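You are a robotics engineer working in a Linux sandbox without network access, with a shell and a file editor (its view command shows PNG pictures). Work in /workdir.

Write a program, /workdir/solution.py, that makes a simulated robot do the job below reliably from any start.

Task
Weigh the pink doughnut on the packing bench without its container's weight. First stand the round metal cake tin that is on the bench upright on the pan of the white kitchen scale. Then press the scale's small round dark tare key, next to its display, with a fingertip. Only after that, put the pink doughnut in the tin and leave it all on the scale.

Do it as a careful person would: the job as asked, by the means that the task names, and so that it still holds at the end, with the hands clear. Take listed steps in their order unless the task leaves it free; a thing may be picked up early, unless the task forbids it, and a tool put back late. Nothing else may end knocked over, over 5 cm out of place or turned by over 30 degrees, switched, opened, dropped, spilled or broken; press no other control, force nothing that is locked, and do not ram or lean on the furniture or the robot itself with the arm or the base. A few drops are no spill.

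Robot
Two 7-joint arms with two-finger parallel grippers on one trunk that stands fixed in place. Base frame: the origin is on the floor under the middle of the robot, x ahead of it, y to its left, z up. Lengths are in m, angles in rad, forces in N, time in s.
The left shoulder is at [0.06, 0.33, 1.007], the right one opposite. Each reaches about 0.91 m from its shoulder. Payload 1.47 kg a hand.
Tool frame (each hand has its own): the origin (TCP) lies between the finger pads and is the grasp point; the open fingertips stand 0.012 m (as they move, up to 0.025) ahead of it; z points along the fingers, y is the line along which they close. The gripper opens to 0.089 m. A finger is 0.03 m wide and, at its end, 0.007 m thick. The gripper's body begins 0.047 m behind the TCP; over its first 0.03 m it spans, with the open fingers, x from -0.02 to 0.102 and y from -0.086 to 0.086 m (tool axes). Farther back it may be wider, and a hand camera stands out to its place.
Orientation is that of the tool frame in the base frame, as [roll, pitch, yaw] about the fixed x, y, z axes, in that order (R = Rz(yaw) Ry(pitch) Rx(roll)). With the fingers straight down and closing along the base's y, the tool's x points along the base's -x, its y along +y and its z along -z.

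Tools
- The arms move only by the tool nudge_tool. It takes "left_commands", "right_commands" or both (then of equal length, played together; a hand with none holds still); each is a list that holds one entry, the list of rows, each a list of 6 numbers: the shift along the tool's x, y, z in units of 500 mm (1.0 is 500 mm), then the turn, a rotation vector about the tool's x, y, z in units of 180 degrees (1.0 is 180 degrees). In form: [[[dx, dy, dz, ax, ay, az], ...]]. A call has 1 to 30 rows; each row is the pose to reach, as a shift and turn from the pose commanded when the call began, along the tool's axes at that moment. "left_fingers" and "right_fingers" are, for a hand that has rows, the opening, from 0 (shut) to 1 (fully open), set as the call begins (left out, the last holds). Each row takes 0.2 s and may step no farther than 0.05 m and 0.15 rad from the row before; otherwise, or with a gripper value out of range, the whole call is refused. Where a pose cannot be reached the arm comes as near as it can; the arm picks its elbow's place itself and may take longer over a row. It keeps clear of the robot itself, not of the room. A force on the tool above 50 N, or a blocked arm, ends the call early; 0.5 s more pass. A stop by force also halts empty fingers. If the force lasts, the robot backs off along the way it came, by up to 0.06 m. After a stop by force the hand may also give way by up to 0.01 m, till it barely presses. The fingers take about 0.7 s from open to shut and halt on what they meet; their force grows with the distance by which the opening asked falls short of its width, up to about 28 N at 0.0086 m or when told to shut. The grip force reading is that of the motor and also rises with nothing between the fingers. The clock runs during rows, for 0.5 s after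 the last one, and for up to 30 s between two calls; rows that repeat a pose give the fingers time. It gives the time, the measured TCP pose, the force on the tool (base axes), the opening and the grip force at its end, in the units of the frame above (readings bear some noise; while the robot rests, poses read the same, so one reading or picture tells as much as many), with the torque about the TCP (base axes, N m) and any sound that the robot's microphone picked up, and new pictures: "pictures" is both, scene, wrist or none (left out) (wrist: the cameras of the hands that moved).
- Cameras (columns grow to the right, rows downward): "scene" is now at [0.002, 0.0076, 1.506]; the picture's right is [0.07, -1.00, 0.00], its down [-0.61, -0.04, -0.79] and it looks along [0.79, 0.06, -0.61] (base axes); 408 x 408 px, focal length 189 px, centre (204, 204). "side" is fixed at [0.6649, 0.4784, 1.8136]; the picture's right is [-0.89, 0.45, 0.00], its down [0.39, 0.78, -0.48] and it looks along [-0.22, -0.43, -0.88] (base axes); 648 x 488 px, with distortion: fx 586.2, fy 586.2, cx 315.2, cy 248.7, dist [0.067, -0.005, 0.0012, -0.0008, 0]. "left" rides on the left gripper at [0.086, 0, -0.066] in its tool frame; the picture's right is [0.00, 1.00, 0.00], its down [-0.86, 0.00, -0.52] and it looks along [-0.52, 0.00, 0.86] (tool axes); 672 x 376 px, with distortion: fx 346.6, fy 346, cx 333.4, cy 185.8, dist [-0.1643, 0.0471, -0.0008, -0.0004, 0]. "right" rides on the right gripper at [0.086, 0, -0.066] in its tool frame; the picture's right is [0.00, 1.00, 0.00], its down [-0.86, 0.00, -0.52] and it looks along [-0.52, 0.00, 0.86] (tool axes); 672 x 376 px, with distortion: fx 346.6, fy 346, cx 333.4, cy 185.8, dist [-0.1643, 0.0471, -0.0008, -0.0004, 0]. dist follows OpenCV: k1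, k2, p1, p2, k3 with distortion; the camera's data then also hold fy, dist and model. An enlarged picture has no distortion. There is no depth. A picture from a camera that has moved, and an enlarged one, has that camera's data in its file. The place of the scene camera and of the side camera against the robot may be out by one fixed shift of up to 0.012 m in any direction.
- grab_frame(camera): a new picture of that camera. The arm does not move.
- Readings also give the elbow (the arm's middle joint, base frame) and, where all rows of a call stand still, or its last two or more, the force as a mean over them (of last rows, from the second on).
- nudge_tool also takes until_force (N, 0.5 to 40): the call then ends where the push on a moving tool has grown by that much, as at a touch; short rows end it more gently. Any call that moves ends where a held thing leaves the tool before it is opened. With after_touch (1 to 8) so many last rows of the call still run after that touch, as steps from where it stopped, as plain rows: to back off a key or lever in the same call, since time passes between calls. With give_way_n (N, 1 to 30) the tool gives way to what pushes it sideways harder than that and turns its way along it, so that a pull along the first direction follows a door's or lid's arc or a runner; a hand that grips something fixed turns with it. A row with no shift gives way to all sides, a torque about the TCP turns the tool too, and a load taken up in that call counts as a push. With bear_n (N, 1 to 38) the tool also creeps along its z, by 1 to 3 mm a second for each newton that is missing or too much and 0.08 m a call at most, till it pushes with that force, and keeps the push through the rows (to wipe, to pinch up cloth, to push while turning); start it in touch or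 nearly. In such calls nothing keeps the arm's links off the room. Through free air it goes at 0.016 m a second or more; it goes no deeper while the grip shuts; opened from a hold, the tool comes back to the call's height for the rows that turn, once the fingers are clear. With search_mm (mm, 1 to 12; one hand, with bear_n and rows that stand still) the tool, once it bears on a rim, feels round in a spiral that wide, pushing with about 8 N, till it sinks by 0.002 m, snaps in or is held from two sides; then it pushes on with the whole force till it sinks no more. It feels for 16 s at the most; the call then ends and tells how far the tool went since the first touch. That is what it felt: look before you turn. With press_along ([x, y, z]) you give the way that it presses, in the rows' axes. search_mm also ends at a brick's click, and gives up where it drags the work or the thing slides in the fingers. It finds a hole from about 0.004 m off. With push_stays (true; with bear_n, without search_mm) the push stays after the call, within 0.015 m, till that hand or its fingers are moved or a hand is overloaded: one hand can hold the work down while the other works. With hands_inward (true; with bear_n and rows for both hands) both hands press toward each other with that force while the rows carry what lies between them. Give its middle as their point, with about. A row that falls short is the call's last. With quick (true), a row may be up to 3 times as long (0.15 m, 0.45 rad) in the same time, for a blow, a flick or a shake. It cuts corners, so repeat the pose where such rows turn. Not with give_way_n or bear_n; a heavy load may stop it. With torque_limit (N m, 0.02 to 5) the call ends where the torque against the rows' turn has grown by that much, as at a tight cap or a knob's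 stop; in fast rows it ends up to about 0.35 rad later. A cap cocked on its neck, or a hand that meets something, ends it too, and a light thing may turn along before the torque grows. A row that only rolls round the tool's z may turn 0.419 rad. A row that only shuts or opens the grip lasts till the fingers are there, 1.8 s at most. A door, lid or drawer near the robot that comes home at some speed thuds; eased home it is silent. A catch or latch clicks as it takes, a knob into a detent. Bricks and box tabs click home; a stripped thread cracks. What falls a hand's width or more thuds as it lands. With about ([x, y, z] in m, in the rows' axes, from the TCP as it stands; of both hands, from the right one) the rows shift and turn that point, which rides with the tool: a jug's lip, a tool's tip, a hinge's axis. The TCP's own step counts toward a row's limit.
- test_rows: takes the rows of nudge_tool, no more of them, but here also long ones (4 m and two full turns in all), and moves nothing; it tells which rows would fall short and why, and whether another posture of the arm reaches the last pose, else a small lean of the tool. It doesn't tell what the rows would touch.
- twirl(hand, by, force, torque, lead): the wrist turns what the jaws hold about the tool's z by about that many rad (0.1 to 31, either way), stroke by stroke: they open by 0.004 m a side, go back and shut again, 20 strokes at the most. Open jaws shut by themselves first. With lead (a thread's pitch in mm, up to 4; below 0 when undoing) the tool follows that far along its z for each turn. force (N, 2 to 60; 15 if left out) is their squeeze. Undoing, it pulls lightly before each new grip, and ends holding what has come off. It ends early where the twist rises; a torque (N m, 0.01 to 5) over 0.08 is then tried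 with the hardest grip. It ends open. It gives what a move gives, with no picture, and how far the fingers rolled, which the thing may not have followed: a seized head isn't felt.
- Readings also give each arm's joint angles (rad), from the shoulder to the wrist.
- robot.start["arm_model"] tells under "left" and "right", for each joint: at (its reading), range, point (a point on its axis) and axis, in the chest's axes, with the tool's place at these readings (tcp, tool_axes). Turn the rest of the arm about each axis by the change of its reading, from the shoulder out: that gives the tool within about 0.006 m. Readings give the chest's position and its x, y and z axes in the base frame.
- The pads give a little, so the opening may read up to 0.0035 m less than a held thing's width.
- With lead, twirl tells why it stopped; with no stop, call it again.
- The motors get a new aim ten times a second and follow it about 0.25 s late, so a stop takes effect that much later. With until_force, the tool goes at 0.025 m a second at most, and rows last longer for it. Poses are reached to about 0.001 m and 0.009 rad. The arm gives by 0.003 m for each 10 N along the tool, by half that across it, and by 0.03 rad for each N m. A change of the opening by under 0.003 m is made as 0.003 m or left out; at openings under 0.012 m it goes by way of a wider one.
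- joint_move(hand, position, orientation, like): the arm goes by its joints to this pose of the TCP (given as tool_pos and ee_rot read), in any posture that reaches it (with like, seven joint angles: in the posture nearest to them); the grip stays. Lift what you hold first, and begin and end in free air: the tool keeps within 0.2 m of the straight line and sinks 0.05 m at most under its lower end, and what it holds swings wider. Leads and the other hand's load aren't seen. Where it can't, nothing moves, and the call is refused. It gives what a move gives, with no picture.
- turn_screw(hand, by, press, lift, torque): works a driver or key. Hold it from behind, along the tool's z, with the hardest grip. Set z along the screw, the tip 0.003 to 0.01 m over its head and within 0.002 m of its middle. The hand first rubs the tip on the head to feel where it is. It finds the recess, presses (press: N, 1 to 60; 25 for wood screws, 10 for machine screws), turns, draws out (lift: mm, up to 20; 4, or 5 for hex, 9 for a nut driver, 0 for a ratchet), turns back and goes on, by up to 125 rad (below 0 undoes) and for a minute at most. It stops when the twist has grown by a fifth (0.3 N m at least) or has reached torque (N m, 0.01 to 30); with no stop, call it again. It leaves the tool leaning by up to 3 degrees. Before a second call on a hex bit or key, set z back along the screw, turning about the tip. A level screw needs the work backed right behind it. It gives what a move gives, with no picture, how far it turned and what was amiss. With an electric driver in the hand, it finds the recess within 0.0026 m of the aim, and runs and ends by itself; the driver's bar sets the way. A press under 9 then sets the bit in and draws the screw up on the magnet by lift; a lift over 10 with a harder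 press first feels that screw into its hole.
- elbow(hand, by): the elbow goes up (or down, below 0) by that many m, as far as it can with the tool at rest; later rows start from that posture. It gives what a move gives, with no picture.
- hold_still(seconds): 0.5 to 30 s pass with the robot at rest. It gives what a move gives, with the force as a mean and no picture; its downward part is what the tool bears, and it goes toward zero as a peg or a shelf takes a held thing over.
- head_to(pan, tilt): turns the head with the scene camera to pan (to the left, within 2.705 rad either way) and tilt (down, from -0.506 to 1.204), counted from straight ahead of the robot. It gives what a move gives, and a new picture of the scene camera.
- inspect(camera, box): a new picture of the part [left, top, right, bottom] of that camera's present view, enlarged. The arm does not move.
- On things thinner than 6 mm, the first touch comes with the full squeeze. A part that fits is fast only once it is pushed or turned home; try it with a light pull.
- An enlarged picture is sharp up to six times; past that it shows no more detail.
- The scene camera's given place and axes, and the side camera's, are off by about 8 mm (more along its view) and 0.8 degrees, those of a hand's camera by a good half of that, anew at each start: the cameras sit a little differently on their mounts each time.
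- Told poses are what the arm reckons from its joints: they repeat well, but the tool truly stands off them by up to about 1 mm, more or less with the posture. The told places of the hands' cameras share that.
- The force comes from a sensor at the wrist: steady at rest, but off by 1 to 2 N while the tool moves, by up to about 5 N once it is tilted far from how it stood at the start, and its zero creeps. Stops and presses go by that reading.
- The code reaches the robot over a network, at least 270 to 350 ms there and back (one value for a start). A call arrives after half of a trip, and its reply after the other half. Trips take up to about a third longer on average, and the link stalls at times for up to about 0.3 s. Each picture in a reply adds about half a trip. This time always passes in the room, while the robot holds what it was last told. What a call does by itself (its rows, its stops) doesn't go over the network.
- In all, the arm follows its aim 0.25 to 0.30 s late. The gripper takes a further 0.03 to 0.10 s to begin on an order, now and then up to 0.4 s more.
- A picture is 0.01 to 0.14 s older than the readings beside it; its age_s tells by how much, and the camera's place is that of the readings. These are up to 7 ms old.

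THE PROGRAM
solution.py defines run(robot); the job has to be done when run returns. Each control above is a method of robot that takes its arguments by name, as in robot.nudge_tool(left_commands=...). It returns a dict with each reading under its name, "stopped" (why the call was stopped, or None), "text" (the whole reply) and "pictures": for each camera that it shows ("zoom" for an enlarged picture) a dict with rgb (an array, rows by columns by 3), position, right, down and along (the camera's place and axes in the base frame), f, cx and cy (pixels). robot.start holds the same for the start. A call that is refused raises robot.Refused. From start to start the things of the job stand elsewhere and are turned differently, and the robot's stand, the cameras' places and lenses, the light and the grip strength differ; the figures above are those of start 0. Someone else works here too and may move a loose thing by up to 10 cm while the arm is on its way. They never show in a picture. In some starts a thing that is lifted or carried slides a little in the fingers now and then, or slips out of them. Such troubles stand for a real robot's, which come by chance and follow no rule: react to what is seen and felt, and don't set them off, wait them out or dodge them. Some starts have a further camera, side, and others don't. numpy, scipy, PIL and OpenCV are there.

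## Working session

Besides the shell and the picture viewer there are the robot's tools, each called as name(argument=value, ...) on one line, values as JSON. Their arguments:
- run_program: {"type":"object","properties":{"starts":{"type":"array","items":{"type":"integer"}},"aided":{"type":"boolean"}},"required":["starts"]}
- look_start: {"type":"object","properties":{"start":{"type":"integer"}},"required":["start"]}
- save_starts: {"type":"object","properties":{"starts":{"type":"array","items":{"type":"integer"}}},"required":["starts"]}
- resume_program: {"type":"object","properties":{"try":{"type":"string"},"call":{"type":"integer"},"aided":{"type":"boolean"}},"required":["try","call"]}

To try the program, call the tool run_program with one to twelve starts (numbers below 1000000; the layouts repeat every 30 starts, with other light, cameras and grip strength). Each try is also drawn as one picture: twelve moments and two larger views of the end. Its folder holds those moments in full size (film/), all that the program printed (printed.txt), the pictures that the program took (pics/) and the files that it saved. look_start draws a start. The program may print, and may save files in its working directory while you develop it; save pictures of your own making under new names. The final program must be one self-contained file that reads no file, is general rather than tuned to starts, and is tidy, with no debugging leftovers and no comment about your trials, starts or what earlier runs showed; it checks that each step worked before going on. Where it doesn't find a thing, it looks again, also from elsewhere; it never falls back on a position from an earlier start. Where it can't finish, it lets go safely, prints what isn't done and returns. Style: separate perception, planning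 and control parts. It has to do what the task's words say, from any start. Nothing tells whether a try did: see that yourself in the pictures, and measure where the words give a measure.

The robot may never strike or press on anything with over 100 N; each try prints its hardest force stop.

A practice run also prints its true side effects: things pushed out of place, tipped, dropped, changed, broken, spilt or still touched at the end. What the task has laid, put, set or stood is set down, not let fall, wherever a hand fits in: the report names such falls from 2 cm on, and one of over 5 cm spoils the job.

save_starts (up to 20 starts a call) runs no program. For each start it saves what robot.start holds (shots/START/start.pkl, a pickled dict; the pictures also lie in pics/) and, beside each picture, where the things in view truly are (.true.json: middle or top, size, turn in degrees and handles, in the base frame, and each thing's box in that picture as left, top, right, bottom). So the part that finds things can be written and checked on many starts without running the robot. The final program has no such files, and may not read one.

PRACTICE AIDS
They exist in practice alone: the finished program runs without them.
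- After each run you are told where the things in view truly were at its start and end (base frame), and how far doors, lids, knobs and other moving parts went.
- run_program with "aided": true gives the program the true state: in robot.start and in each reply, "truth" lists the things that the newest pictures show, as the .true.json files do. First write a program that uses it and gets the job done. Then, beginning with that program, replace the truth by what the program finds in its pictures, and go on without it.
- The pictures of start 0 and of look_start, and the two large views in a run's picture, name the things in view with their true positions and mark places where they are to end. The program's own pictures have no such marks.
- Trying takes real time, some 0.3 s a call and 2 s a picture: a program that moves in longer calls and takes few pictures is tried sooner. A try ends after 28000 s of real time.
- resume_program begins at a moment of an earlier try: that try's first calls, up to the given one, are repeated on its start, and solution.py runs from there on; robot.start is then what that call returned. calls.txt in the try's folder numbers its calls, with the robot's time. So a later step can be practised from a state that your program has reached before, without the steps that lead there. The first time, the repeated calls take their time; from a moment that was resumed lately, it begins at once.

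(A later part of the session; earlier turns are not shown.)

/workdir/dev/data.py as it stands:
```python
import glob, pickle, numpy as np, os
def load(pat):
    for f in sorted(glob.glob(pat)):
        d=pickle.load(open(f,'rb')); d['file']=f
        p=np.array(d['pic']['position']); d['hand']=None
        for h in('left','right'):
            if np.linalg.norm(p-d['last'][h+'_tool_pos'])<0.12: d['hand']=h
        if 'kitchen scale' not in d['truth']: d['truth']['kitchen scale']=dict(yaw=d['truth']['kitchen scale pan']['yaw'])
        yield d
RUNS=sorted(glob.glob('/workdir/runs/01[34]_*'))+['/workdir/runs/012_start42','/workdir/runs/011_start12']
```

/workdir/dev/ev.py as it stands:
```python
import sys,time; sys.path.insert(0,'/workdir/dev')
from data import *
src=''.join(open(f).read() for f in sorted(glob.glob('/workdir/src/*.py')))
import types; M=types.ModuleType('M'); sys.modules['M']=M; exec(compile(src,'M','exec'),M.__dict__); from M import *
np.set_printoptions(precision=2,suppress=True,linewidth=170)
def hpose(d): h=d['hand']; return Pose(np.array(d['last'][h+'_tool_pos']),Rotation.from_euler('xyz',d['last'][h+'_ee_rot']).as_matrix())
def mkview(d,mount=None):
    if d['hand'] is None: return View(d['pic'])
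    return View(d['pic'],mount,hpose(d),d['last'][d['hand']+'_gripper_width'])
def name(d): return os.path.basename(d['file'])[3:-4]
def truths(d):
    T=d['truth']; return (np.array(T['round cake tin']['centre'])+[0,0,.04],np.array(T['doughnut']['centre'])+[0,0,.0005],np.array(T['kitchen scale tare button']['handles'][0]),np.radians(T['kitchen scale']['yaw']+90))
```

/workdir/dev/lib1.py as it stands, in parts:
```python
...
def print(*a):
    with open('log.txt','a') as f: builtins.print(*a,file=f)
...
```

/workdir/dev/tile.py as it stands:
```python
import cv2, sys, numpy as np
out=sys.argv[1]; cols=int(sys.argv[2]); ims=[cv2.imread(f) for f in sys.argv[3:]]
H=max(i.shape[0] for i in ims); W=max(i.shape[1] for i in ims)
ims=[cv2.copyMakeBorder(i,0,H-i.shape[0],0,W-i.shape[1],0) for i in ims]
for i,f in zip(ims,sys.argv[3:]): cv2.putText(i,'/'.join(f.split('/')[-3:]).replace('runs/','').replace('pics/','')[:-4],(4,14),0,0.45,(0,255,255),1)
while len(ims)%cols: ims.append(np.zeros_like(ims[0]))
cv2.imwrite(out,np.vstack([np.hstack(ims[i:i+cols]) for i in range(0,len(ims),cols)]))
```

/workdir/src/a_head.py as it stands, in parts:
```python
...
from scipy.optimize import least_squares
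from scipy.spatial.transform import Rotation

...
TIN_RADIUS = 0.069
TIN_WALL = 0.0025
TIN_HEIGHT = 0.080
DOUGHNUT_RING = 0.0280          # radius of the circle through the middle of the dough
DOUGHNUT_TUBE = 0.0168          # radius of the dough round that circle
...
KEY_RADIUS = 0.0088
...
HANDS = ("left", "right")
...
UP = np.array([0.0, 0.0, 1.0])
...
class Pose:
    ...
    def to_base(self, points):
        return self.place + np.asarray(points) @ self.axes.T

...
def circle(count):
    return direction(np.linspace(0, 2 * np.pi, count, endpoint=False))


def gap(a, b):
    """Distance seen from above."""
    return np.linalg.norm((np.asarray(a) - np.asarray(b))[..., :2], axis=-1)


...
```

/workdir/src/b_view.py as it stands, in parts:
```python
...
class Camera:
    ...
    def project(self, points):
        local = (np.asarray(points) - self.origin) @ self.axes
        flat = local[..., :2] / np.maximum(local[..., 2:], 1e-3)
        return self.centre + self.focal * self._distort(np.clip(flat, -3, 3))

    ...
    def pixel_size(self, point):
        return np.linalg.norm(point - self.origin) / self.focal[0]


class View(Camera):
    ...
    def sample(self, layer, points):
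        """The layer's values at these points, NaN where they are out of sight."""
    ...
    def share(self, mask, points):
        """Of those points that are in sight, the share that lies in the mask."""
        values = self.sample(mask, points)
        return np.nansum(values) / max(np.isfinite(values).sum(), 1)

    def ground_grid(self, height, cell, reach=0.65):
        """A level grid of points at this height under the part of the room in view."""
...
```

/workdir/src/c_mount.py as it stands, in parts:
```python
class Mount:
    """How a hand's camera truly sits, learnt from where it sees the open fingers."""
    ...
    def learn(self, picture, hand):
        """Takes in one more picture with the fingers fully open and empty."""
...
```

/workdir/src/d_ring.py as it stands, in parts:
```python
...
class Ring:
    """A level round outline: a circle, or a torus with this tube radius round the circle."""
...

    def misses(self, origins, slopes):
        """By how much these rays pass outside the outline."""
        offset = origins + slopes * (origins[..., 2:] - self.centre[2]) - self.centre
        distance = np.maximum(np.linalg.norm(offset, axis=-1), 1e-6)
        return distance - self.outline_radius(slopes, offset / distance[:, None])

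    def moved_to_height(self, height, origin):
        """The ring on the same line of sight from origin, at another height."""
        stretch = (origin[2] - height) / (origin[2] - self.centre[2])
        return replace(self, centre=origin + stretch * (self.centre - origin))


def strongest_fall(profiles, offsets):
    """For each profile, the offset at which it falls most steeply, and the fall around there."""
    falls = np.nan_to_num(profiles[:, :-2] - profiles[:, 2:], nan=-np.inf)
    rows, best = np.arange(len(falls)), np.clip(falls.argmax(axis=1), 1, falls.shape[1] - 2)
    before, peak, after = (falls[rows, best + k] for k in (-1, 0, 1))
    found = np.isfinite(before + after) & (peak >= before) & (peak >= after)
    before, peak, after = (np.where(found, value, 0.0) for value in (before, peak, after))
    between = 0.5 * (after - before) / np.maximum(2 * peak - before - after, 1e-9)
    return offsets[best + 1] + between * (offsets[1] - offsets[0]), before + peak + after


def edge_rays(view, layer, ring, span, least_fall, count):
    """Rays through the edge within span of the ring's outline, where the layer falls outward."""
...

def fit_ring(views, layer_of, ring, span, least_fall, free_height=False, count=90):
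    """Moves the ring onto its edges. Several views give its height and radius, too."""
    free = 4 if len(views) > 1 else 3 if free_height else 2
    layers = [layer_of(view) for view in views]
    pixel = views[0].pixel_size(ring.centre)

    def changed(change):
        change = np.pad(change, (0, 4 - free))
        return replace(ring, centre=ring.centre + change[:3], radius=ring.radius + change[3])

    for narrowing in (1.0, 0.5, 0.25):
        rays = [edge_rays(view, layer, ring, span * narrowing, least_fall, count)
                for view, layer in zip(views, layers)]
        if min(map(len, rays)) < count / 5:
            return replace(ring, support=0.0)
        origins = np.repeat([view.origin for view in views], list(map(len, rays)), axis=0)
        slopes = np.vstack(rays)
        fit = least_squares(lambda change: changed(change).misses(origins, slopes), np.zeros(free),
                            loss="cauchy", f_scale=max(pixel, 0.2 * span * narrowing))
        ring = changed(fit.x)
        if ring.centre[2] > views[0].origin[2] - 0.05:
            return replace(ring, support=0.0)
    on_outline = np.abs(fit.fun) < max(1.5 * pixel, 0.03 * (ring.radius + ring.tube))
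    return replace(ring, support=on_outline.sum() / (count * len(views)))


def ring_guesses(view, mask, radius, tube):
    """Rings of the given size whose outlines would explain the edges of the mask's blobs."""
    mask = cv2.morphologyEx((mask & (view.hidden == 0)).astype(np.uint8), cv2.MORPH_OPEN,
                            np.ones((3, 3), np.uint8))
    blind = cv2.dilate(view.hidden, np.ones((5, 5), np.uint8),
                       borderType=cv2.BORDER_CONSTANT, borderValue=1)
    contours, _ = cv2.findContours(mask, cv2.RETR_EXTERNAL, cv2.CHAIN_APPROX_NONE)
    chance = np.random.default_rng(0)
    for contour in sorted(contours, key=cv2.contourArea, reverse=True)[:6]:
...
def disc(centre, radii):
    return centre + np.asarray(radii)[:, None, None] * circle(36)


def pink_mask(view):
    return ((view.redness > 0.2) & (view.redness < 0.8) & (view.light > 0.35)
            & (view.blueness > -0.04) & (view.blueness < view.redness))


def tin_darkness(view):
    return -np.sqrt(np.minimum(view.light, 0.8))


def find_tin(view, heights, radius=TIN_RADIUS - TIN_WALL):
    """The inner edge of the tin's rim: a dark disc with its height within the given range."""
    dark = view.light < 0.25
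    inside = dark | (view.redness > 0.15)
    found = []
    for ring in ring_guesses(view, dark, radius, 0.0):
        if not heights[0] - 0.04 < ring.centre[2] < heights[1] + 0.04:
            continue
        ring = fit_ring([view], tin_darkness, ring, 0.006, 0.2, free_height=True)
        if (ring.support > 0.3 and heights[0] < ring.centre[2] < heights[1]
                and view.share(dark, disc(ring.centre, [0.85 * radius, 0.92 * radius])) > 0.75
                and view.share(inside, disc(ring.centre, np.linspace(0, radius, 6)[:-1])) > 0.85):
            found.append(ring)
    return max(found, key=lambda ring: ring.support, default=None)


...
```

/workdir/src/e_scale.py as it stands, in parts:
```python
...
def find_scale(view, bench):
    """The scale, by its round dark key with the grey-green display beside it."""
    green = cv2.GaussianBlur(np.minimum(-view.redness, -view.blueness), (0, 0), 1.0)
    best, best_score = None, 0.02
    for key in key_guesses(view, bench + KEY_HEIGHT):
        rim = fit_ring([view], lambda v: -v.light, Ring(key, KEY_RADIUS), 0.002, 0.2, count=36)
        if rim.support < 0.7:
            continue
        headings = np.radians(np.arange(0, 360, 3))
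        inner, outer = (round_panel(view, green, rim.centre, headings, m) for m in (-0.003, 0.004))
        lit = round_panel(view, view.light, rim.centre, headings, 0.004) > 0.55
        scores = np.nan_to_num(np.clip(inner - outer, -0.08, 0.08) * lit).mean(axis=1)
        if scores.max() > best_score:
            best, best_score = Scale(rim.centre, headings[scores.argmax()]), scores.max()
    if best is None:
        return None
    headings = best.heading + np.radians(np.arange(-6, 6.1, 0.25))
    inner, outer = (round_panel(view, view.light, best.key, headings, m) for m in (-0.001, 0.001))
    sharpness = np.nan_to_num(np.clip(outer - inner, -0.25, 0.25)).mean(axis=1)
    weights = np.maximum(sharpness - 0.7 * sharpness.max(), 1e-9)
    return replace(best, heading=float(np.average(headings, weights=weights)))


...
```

View /workdir/dev/t.png

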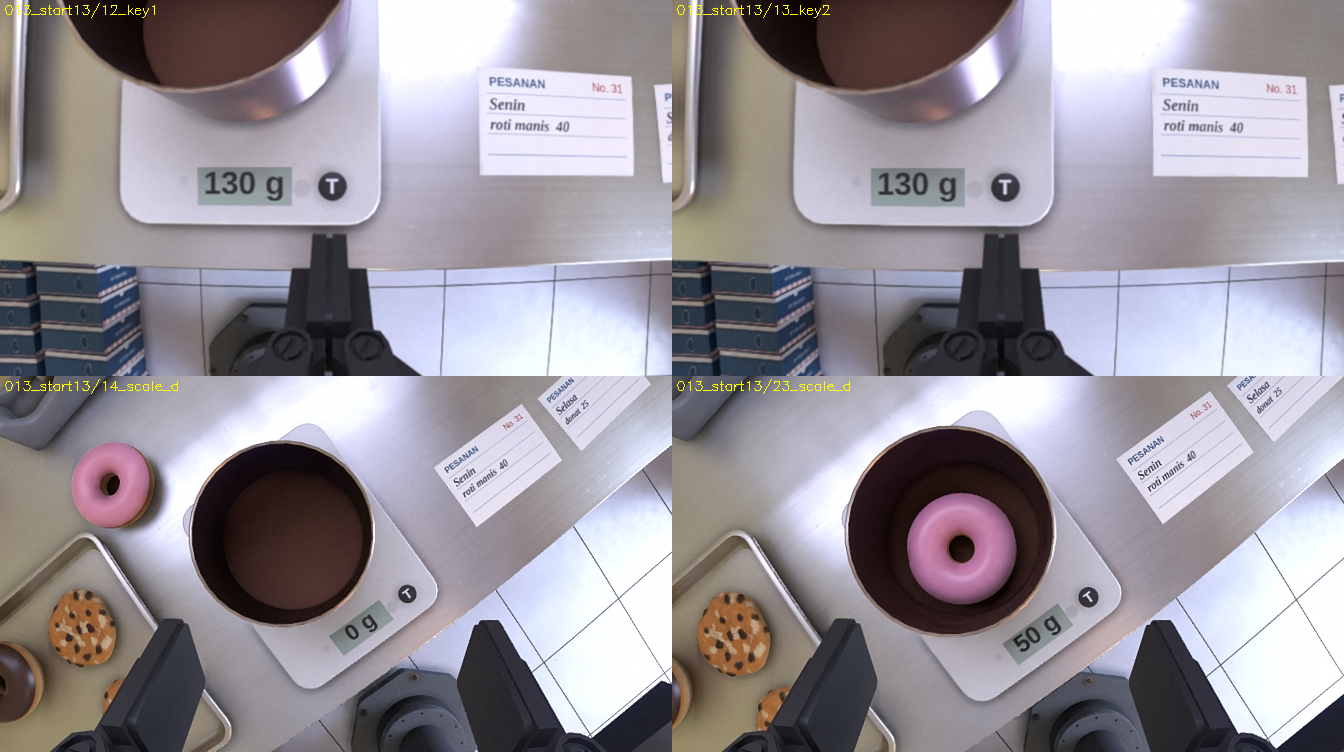

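```bash
cd /workdir && cat > src/f_stereo.py <<'E'

def standing_points(views, bench):
    """Points on the edges of whatever stands on the bench, by the parallax between the views."""
    first = views[0]
    depth = first.origin[2] - bench
    cell = 1.3 * depth / first.focal[0]
    grid = first.ground_grid(bench, cell, reach=depth)
    size = grid.shape[1::-1]

    def detail(view):
        light = np.log(view.light + 0.15)
        return view.sample(light - cv2.GaussianBlur(light, (0, 0), 3.0), grid)

    reference, *others = map(detail, views)
    stride = cell / max(gap(view.origin, first.origin) for view in views)
    parallaxes = stride * np.arange(-int(0.95 / stride), int(0.9 / stride))
    strength = cv2.blur(np.nan_to_num(np.abs(reference)), (5, 5))
    costs = []
    for height in bench + depth * parallaxes / (1 + parallaxes):
        cost = 0
        for view, other in zip(views[1:], others):
            rise = (first.origin[2] - height) / depth
            fall = (view.origin[2] - bench) / (view.origin[2] - height)
            corner = view.origin + fall * (first.origin + rise * (grid[0, 0] - first.origin) - view.origin)
            shift = (corner - grid[0, 0]) / cell
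            warp = np.array([[rise * fall, 0, shift[0]], [0, rise * fall, shift[1]]])
            moved = cv2.warpAffine(other, warp, size, flags=cv2.INTER_LINEAR | cv2.WARP_INVERSE_MAP,
                                   borderValue=np.nan)
            misfit = np.abs(moved - reference)
            cost = cost + cv2.blur(np.where(np.isnan(misfit), strength, misfit), (5, 5))
        costs.append(cost / len(others))
    edges = (strength > 0.02) & (np.abs(np.nan_to_num(reference)) > 0.025)
    costs = np.array([cost[edges] for cost in costs]).T
    rows, best = np.arange(len(costs)), np.clip(costs.argmin(axis=1), 1, len(parallaxes) - 2)
    before, least, after = (costs[rows, best + k] for k in (-1, 0, 1))
    rival = np.where(np.abs(np.arange(len(parallaxes)) - best[:, None]) > 2, costs, np.inf).min(axis=1)
    sure = (least < 0.45 * strength[edges]) & (least < 0.65 * rival)
    between = np.clip(0.5 * (before - after) / np.maximum(before + after - 2 * least, 1e-9), -0.5, 0.5)
    parallax = parallaxes[best] + stride * between
    points = first.origin + (grid[edges] - first.origin) / (1 + parallax[:, None])
    points = points[sure & (points[:, 2] > bench + 0.008)]
    if len(points) == 0:
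        return points
    company = cKDTree(points).query_ball_point(points, 0.006, return_length=True)
    return points[company >= 8]

E
sed -i 's/^from scipy.spatial.transform import Rotation/from scipy.spatial import cKDTree\nfrom scipy.spatial.transform import Rotation/' src/a_head.py
python - <<'E'
s=open('/workdir/src/d_ring.py').read()
s=s.replace("""    dark = view.light < 0.25
    inside = dark | (view.redness > 0.15)
""","""    dark = (view.light < 0.2) | (view.light < 0.4) & (view.redness > 0.2)
    inside = dark | (view.redness > 0.15)
""")
open('/workdir/src/d_ring.py','w').write(s)
E
cat > dev/t6.py <<'E'
from ev import *
ims=[]
for r in ('014_start3','013_start13','014_start8'):
  for k in('tinst','dnst'):
    D=list(load(f'/workdir/runs/{r}/*{k}?.pkl'))[::-1]; m=Mount()
    for d in D: m.learn(d['pic'],hpose(d))
    V=[mkview(d,m) for d in D]; t=time.time(); P=standing_points(V,0.85); print(len(P),time.time()-t)
    im=(V[0].rgb[:,:,::-1]*0.6).astype(np.uint8); u=V[0].project(P).round().astype(int)
    col=cv2.applyColorMap(np.clip((P[:,2]-0.85)/0.1*255,0,255).astype(np.uint8)[:,None],cv2.COLORMAP_JET)[:,0]
    for p,c in zip(u,col): cv2.circle(im,tuple(map(int,p)),1,tuple(map(int,c)),-1)
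    ims.append(im)
cv2.imwrite('t.png',np.vstack([np.hstack(ims[0::2]),np.hstack(ims[1::2])]))
E
cd dev && python t6.py
```

```text
15406 0.852452278137207
9696 1.1752214431762695
15159 0.6646678447723389
7430 1.1702418327331543
13090 0.6561744213104248
9444 1.3104326725006104
```

View /workdir/dev/t.png

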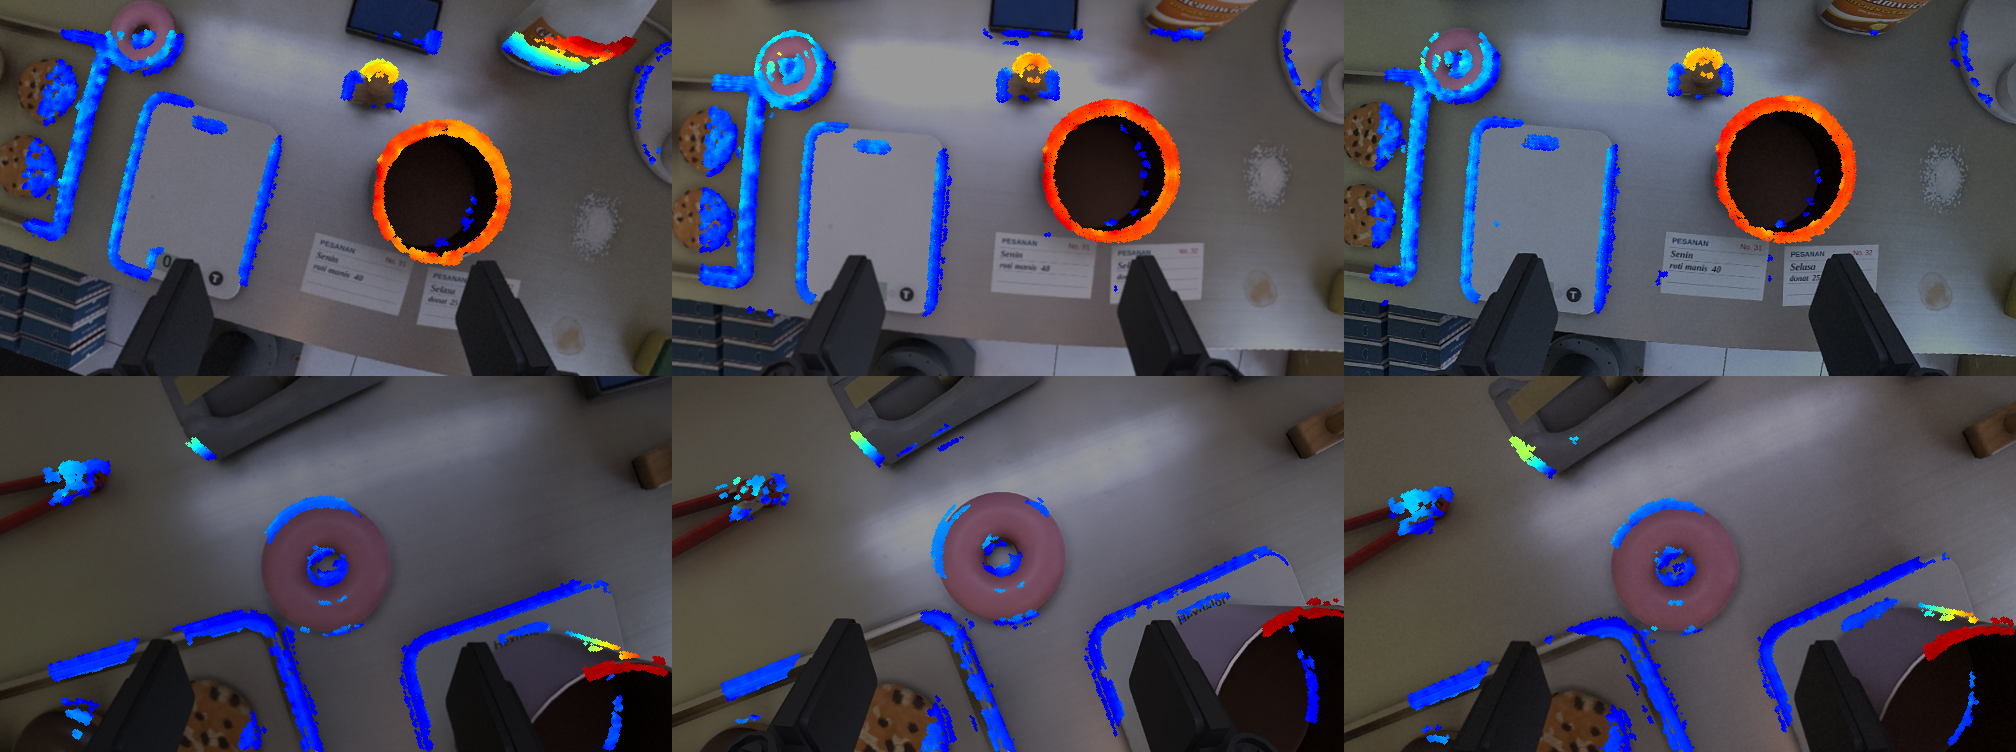

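```bash
cd /workdir && python - <<'E'
s=open('/workdir/src/f_stereo.py').read()
a=s.index("def standing_points")
s='''

def standing_points(views, bench):
    """Points on the edges of whatever stands on the bench, by the parallax between the views."""
    first = views[0]
    depth = first.origin[2] - bench
    cell = 1.3 * depth / first.focal[0]
    grid = first.ground_grid(bench, cell, reach=depth)
    shades = [np.log(view.light + 0.15) for view in views]
    reference, *others = [view.sample(shade - cv2.GaussianBlur(shade, (0, 0), 3.0), grid)
                          for view, shade in zip(views, shades)]
    strength = cv2.blur(np.abs(reference).clip(0, 1), (1, 1))
    strength = cv2.blur(np.nan_to_num(strength), (5, 5))
    drawing = np.clip(128 + 400 * np.nan_to_num(reference), 0, 255).astype(np.uint8)
    edges = (cv2.Canny(drawing, 50, 90, L2gradient=True) > 0) & (strength > 0.015)

    def cost(height):
        """How badly the views agree at the edges, if these lie at this height."""
        total, seen = 0.05 * strength, 0.05
        for view, other in zip(views[1:], others):
            near = first.origin + (grid[0, 0] - first.origin) * (first.origin[2] - height) / depth
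            stretch = (view.origin[2] - bench) / (view.origin[2] - height)
            shift = (view.origin + stretch * (near - view.origin) - grid[0, 0]) / cell
            zoom = stretch * (first.origin[2] - height) / depth
            moved = cv2.warpAffine(other, np.array([[zoom, 0, shift[0]], [0, zoom, shift[1]]]),
                                   grid.shape[1::-1], flags=cv2.INTER_LINEAR | cv2.WARP_INVERSE_MAP,
                                   borderValue=np.nan)
            misfit = np.abs(moved - reference)
            known = np.isfinite(misfit)
            total = total + cv2.blur(np.where(known, misfit, 0), (5, 5))
            seen = seen + cv2.blur(known.astype(np.float32), (5, 5))
        return (total / seen)[edges], seen[edges]

    stride = cell / max(gap(view.origin, first.origin) for view in views)
    parallaxes = stride * np.arange(-int(0.95 / stride), int(0.9 / stride))
    costs, seen = np.transpose([cost(bench + depth * p / (1 + p)) for p in parallaxes], (1, 2, 0))
    rows, best = np.arange(len(costs)), np.clip(costs.argmin(axis=1), 1, len(parallaxes) - 2)
    before, least, after = (costs[rows, best + k] for k in (-1, 0, 1))
    elsewhere = np.abs(np.arange(len(parallaxes)) - best[:, None]) > 2
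    sure = ((least < 0.45 * strength[edges]) & (seen[rows, best] > 1.8)
            & (least < 0.65 * np.where(elsewhere, costs, np.inf).min(axis=1)))
    between = 0.5 * (before - after) / np.maximum(before + after - 2 * least, 1e-9)
    parallax = parallaxes[best] + stride * np.clip(between, -0.5, 0.5)
    points = first.origin + (grid[edges] - first.origin) / (1 + parallax[:, None])
    points = points[sure & (points[:, 2] > bench + 0.009)]
    if len(points) == 0:
        return points
    return points[cKDTree(points).query_ball_point(points, 0.007, return_length=True) >= 6]

'''.replace("""    strength = cv2.blur(np.abs(reference).clip(0, 1), (1, 1))
    strength = cv2.blur(np.nan_to_num(strength), (5, 5))
""","""    strength = cv2.blur(np.nan_to_num(np.abs(reference)), (5, 5))
""")
open('/workdir/src/f_stereo.py','w').write(s)
E
cd dev && python t6.py && cp t.png ta.png && cd .. && python dev/tile.py dev/t2.png 5 runs/01[34]*/scenezoom2.png runs/012_start42/scenezoom2.png && python -c "
import cv2,numpy as np
a=cv2.imread('dev/ta.png'); b=cv2.imread('dev/t2.png'); b=cv2.resize(b,None,fx=.5,fy=.5); b=cv2.copyMakeBorder(b,0,0,0,a.shape[1]-b.shape[1],0); cv2.imwrite('dev/t.png',np.vstack([a,b]))"
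```

```text
4772 0.9062347412109375
3093 1.1537935733795166
4616 0.5847961902618408
2328 1.4177191257476807
4089 0.5936932563781738
3016 1.2186901569366455
```

View /workdir/dev/t.png

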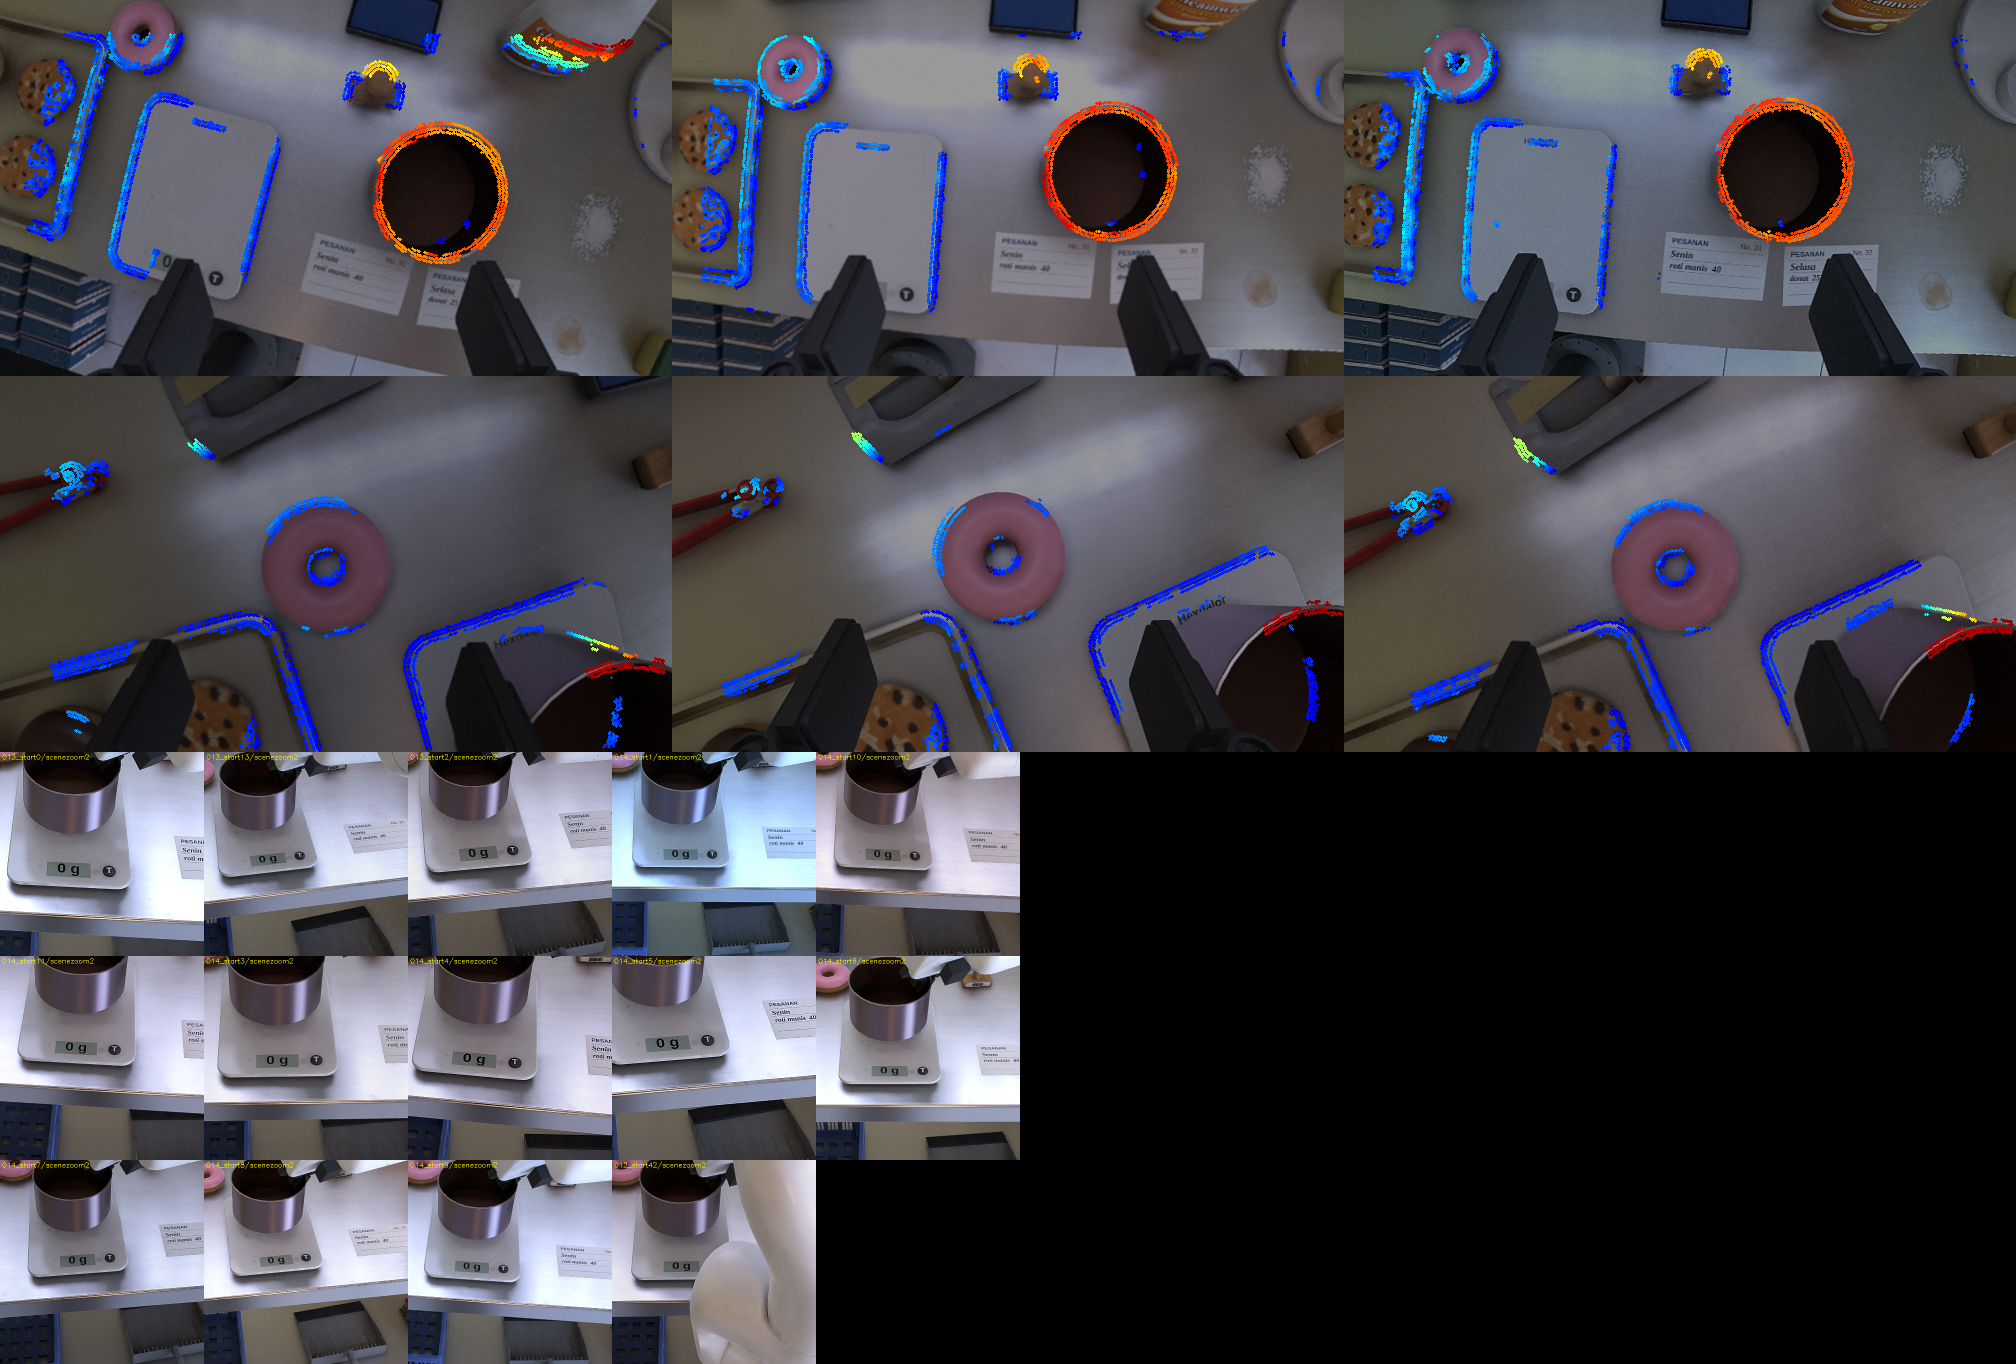

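```bash
cd /workdir && python - <<'E'
s=open('/workdir/src/f_stereo.py').read()
s=s.replace("""    drawing = np.clip(128 + 400 * np.nan_to_num(reference), 0, 255).astype(np.uint8)
    edges = (cv2.Canny(drawing, 50, 90, L2gradient=True) > 0) & (strength > 0.015)
""","""    slope_x, slope_y = (np.nan_to_num(1000 * cv2.Sobel(first.sample(shades[0], grid), -1, *order))
                        .astype(np.int16) for order in ((1, 0), (0, 1)))
    edges = (cv2.Canny(slope_x, slope_y, 180, 300, L2gradient=True) > 0) & (strength > 0.015)
""")
open('/workdir/src/f_stereo.py','w').write(s)

s=open('/workdir/src/d_ring.py').read()
a=s.index("    def moved_to_height"); b=s.index("def strongest_fall")
s=s[:a].rstrip()+"\n\n\n"+s[b:]
a=s.index("def fit_ring"); b=s.index("def ring_guesses")
s=s[:a]+'''def fit_ring(view, layer, ring, span, least_fall, free_height=True, count=90):
    """The ring, moved onto the edges near it; its known size tells how high it lies."""
    pixel = view.pixel_size(ring.centre)

    def moved(shift):
        return replace(ring, centre=ring.centre + np.pad(shift, (0, 3 - len(shift))))

    for reach in (span, span / 2, span / 4):
        slopes = edge_rays(view, layer, ring, reach, least_fall, count)
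        if len(slopes) < count / 6:
            return replace(ring, support=0.0)
        fit = least_squares(lambda shift: moved(shift).misses(view.origin, slopes),
                            np.zeros(3 if free_height else 2),
                            loss="cauchy", f_scale=max(pixel, reach / 5))
        ring = moved(fit.x)
        if ring.centre[2] > view.origin[2] - 0.05:
            return replace(ring, support=0.0)
    on_outline = np.abs(fit.fun) < max(1.5 * pixel, 0.03 * (ring.radius + ring.tube))
    return replace(ring, support=on_outline.sum() / count)


'''+s[b:]
s=s.replace('''    def misses(self, origins, slopes):
        """By how much these rays pass outside the outline."""
        offset = origins + slopes * (origins[..., 2:] - self.centre[2]) - self.centre''','''    def misses(self, origin, slopes):
        """By how much the rays with these slopes pass outside the outline."""
        offset = origin + slopes * (origin[2] - self.centre[2]) - self.centre''')
a=s.index("def tin_darkness")
s=s[:a]+'''def fit_rim(view, centre, span, free_height=True):
    """The inner edge of the tin's rim, where its dark inside ends."""
    darkness = -np.sqrt(np.minimum(view.light, 0.8))
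    return fit_ring(view, darkness, Ring(centre, TIN_INNER_RADIUS), span, 0.2, free_height)


def find_tin(view, low, high):
    """The middle of the tin's rim, if that lies between these heights: a dark brown disc."""
    dark = (view.light < 0.2) | (view.light < 0.4) & (view.redness > 0.2)
    inside = dark | (view.redness > 0.15)
    found = []
    for guess in ring_guesses(view, dark, TIN_INNER_RADIUS, 0.0):
        if not low - 0.04 < guess.centre[2] < high + 0.04:
            continue
        rim = fit_rim(view, guess.centre, 0.006)
        if (rim.support > 0.3 and low < rim.centre[2] < high
                and view.share(dark, disc(rim.centre, [0.057, 0.061])) > 0.7
                and view.share(inside, disc(rim.centre, [0.01, 0.025, 0.04, 0.05])) > 0.85):
            found.append(rim)
    return max(found, key=lambda ring: ring.support).centre if found else None


def find_doughnut(view, low, high):
    """The middle of the pink doughnut, if that lies between these heights."""
    pink = pink_mask(view)
    found = []
    for guess in ring_guesses(view, pink, DOUGHNUT_RING, DOUGHNUT_TUBE):
        if not low - 0.08 < guess.centre[2] < high + 0.08:
            continue
        ring = fit_ring(view, view.blush, guess, 0.006, 0.15)
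        glaze = disc(ring.centre + UP * 0.8 * DOUGHNUT_TUBE, [0.024, 0.030])
        if (ring.support > 0.3 and low < ring.centre[2] < high
                and view.share(pink & (view.light > 0.45), glaze) > 0.7):
            found.append(ring)
    return max(found, key=lambda ring: ring.support).centre if found else None


def held_doughnut(view, hand):
    """The pixels of the doughnut, if it is near enough to fill the gap between the fingers."""
    glaze = (view.redness > 0.2) & (view.blueness > -0.1) & (view.light > 0.22)
    across = hand.to_base([(x, y, 0.0) for x in (0.005, 0.012) for y in (-0.028, -0.022, 0.022, 0.028)])
    if view.share(glaze, across) < 0.7:
        return None
    return cv2.dilate(cv2.morphologyEx(glaze.astype(np.uint8), cv2.MORPH_OPEN, np.ones((15, 15))),
                      np.ones((13, 13)))

'''
open('/workdir/src/d_ring.py','w').write(s)
s=open('/workdir/src/e_scale.py').read()
s=s.replace("fit_ring([view], lambda v: -v.light, Ring(key, KEY_RADIUS), 0.002, 0.2, count=36)","fit_ring(view, -view.light, Ring(key, KEY_RADIUS), 0.002, 0.2, False, count=36)")
open('/workdir/src/e_scale.py','w').write(s)
s=open('/workdir/src/a_head.py').read()
s=s.replace("TIN_WALL = 0.0025\n","TIN_INNER_RADIUS = 0.0665\n")
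open('/workdir/src/a_head.py','w').write(s)
E
cat > dev/t7.py <<'E'
from ev import *
from collections import defaultdict
S=defaultdict(list)
for r in RUNS:
    MM={h:Mount() for h in HANDS}
    for d in load(r+'/*.pkl'):
        h=d['hand']; nm=name(d); tin,dn,key,yaw=truths(d)
        if h is None:
            if 'nezoom' in nm:
                c=find_scale(mkview(d),0.85); S[nm].append(None if c is None else np.r_[(c.key-key)[:2]*1000,np.degrees((c.heading-yaw+np.pi)%(2*np.pi)-np.pi)])
            continue
        if d['last'][h+'_gripper_width']>0.0886: MM[h].learn(d['pic'],hpose(d))
        v=mkview(d,MM[h]); H=hpose(d)
        if nm in('tinup','tinover'):
            for fh in(0,1):
                a=fit_rim(v,tin+[0.003,-0.003,0.003*fh],0.008,fh); S[nm+str(fh)].append(np.r_[H.axes.T@(a.centre-tin)*1000,a.support*10])
            S['rel '+nm].append(np.r_[(tin-H.place)@np.array([np.cross(H.axes[:,1],-UP),H.axes[:,1],UP]).T*1000])
        m=held_doughnut(v,H); S['held '+nm].append(None if m is None else [m.sum()])
        if nm=='dnover':
            v.hidden|=m; a=fit_rim(v,tin+[0.003,-0.003,0],0.010,False); S[nm].append(np.r_[(a.centre-tin)*1000,a.support*10])
            a=find_tin(v,0.93,0.97); S[nm+' find'].append(None if a is None else (a-tin)*1000)
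        if nm.startswith('survey'):
            a=find_tin(v,0.7,1.15); S[nm+' find'].append(None if a is None else (a-tin)*1000)
for k in sorted(S):
    v=np.array([x for x in S[k] if x is not None])
    if len(v): print(k.ljust(17),f'{len(v)}/{len(S[k])}','mean',v.mean(0).round(1),'min',v.min(0).round(1),'max',v.max(0).round(1))
E
cd dev && python t7.py
```

```text
dnover            15/15 mean [ 1.4 -0.7  0.   5.6] min [-0.4 -1.4  0.   4.4] max [2.6 0.1 0.  6.2]
dnover find       15/15 mean [ 1.4 -0.7  0.2] min [-0.5 -1.4 -1.7] max [2.7 0.2 1. ]
held dngrip       15/15 mean [48670.6] min [43513] max [53698]
held dnhover      14/15 mean [35481.5] min [32382] max [39156]
held dnin         15/15 mean [48171.7] min [43038] max [57012]
held dnover       15/15 mean [48257.4] min [43661] max [53765]
held dnup         15/15 mean [48377.7] min [43620] max [53960]
nezoom1           4/15 mean [-4.4  1.  -2.6] min [-25.8  -4.4  -3.1] max [13.2 13.7 -2.4]
nezoom2           12/15 mean [-1.4 -1.2 -2.1] min [-27.8 -15.9  -3.2] max [18.8 16.2 -0.9]
rel tinover       15/15 mean [  3.  -64.8  13. ] min [  1.  -67.3  11.8] max [  5.7 -63.7  14.9]
rel tinup         15/15 mean [  3.1 -64.6  13. ] min [  0.9 -66.7  12.2] max [  5.8 -63.   15. ]
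survey_left find  13/15 mean [ 4.4 -8.2 -6.8] min [  1.7 -15.9 -17. ] max [ 8.1 -2.7  1.3]
survey_right find 13/15 mean [-0.8  0.5 -0.7] min [-2.5 -2.6 -4.9] max [3.8 3.9 5.1]
tinover0          15/15 mean [0.3 0.9 0.2 2.9] min [-0.6 -0.4 -0.4  2.6] max [1.6 3.8 0.9 3.4]
tinover1          15/15 mean [ 0.6  1.4 -1.3  2.9] min [-0.7 -0.  -3.   2.6] max [2.4 3.7 0.  3.4]
tinup0            15/15 mean [0.3 0.9 0.2 2.9] min [-0.7 -0.5 -0.4  2.6] max [1.  3.1 0.6 3.3]
tinup1            15/15 mean [ 0.6  1.3 -1.   2.9] min [-1.   0.1 -3.1  2.6] max [1.8 3.4 0.7 3.6]
```

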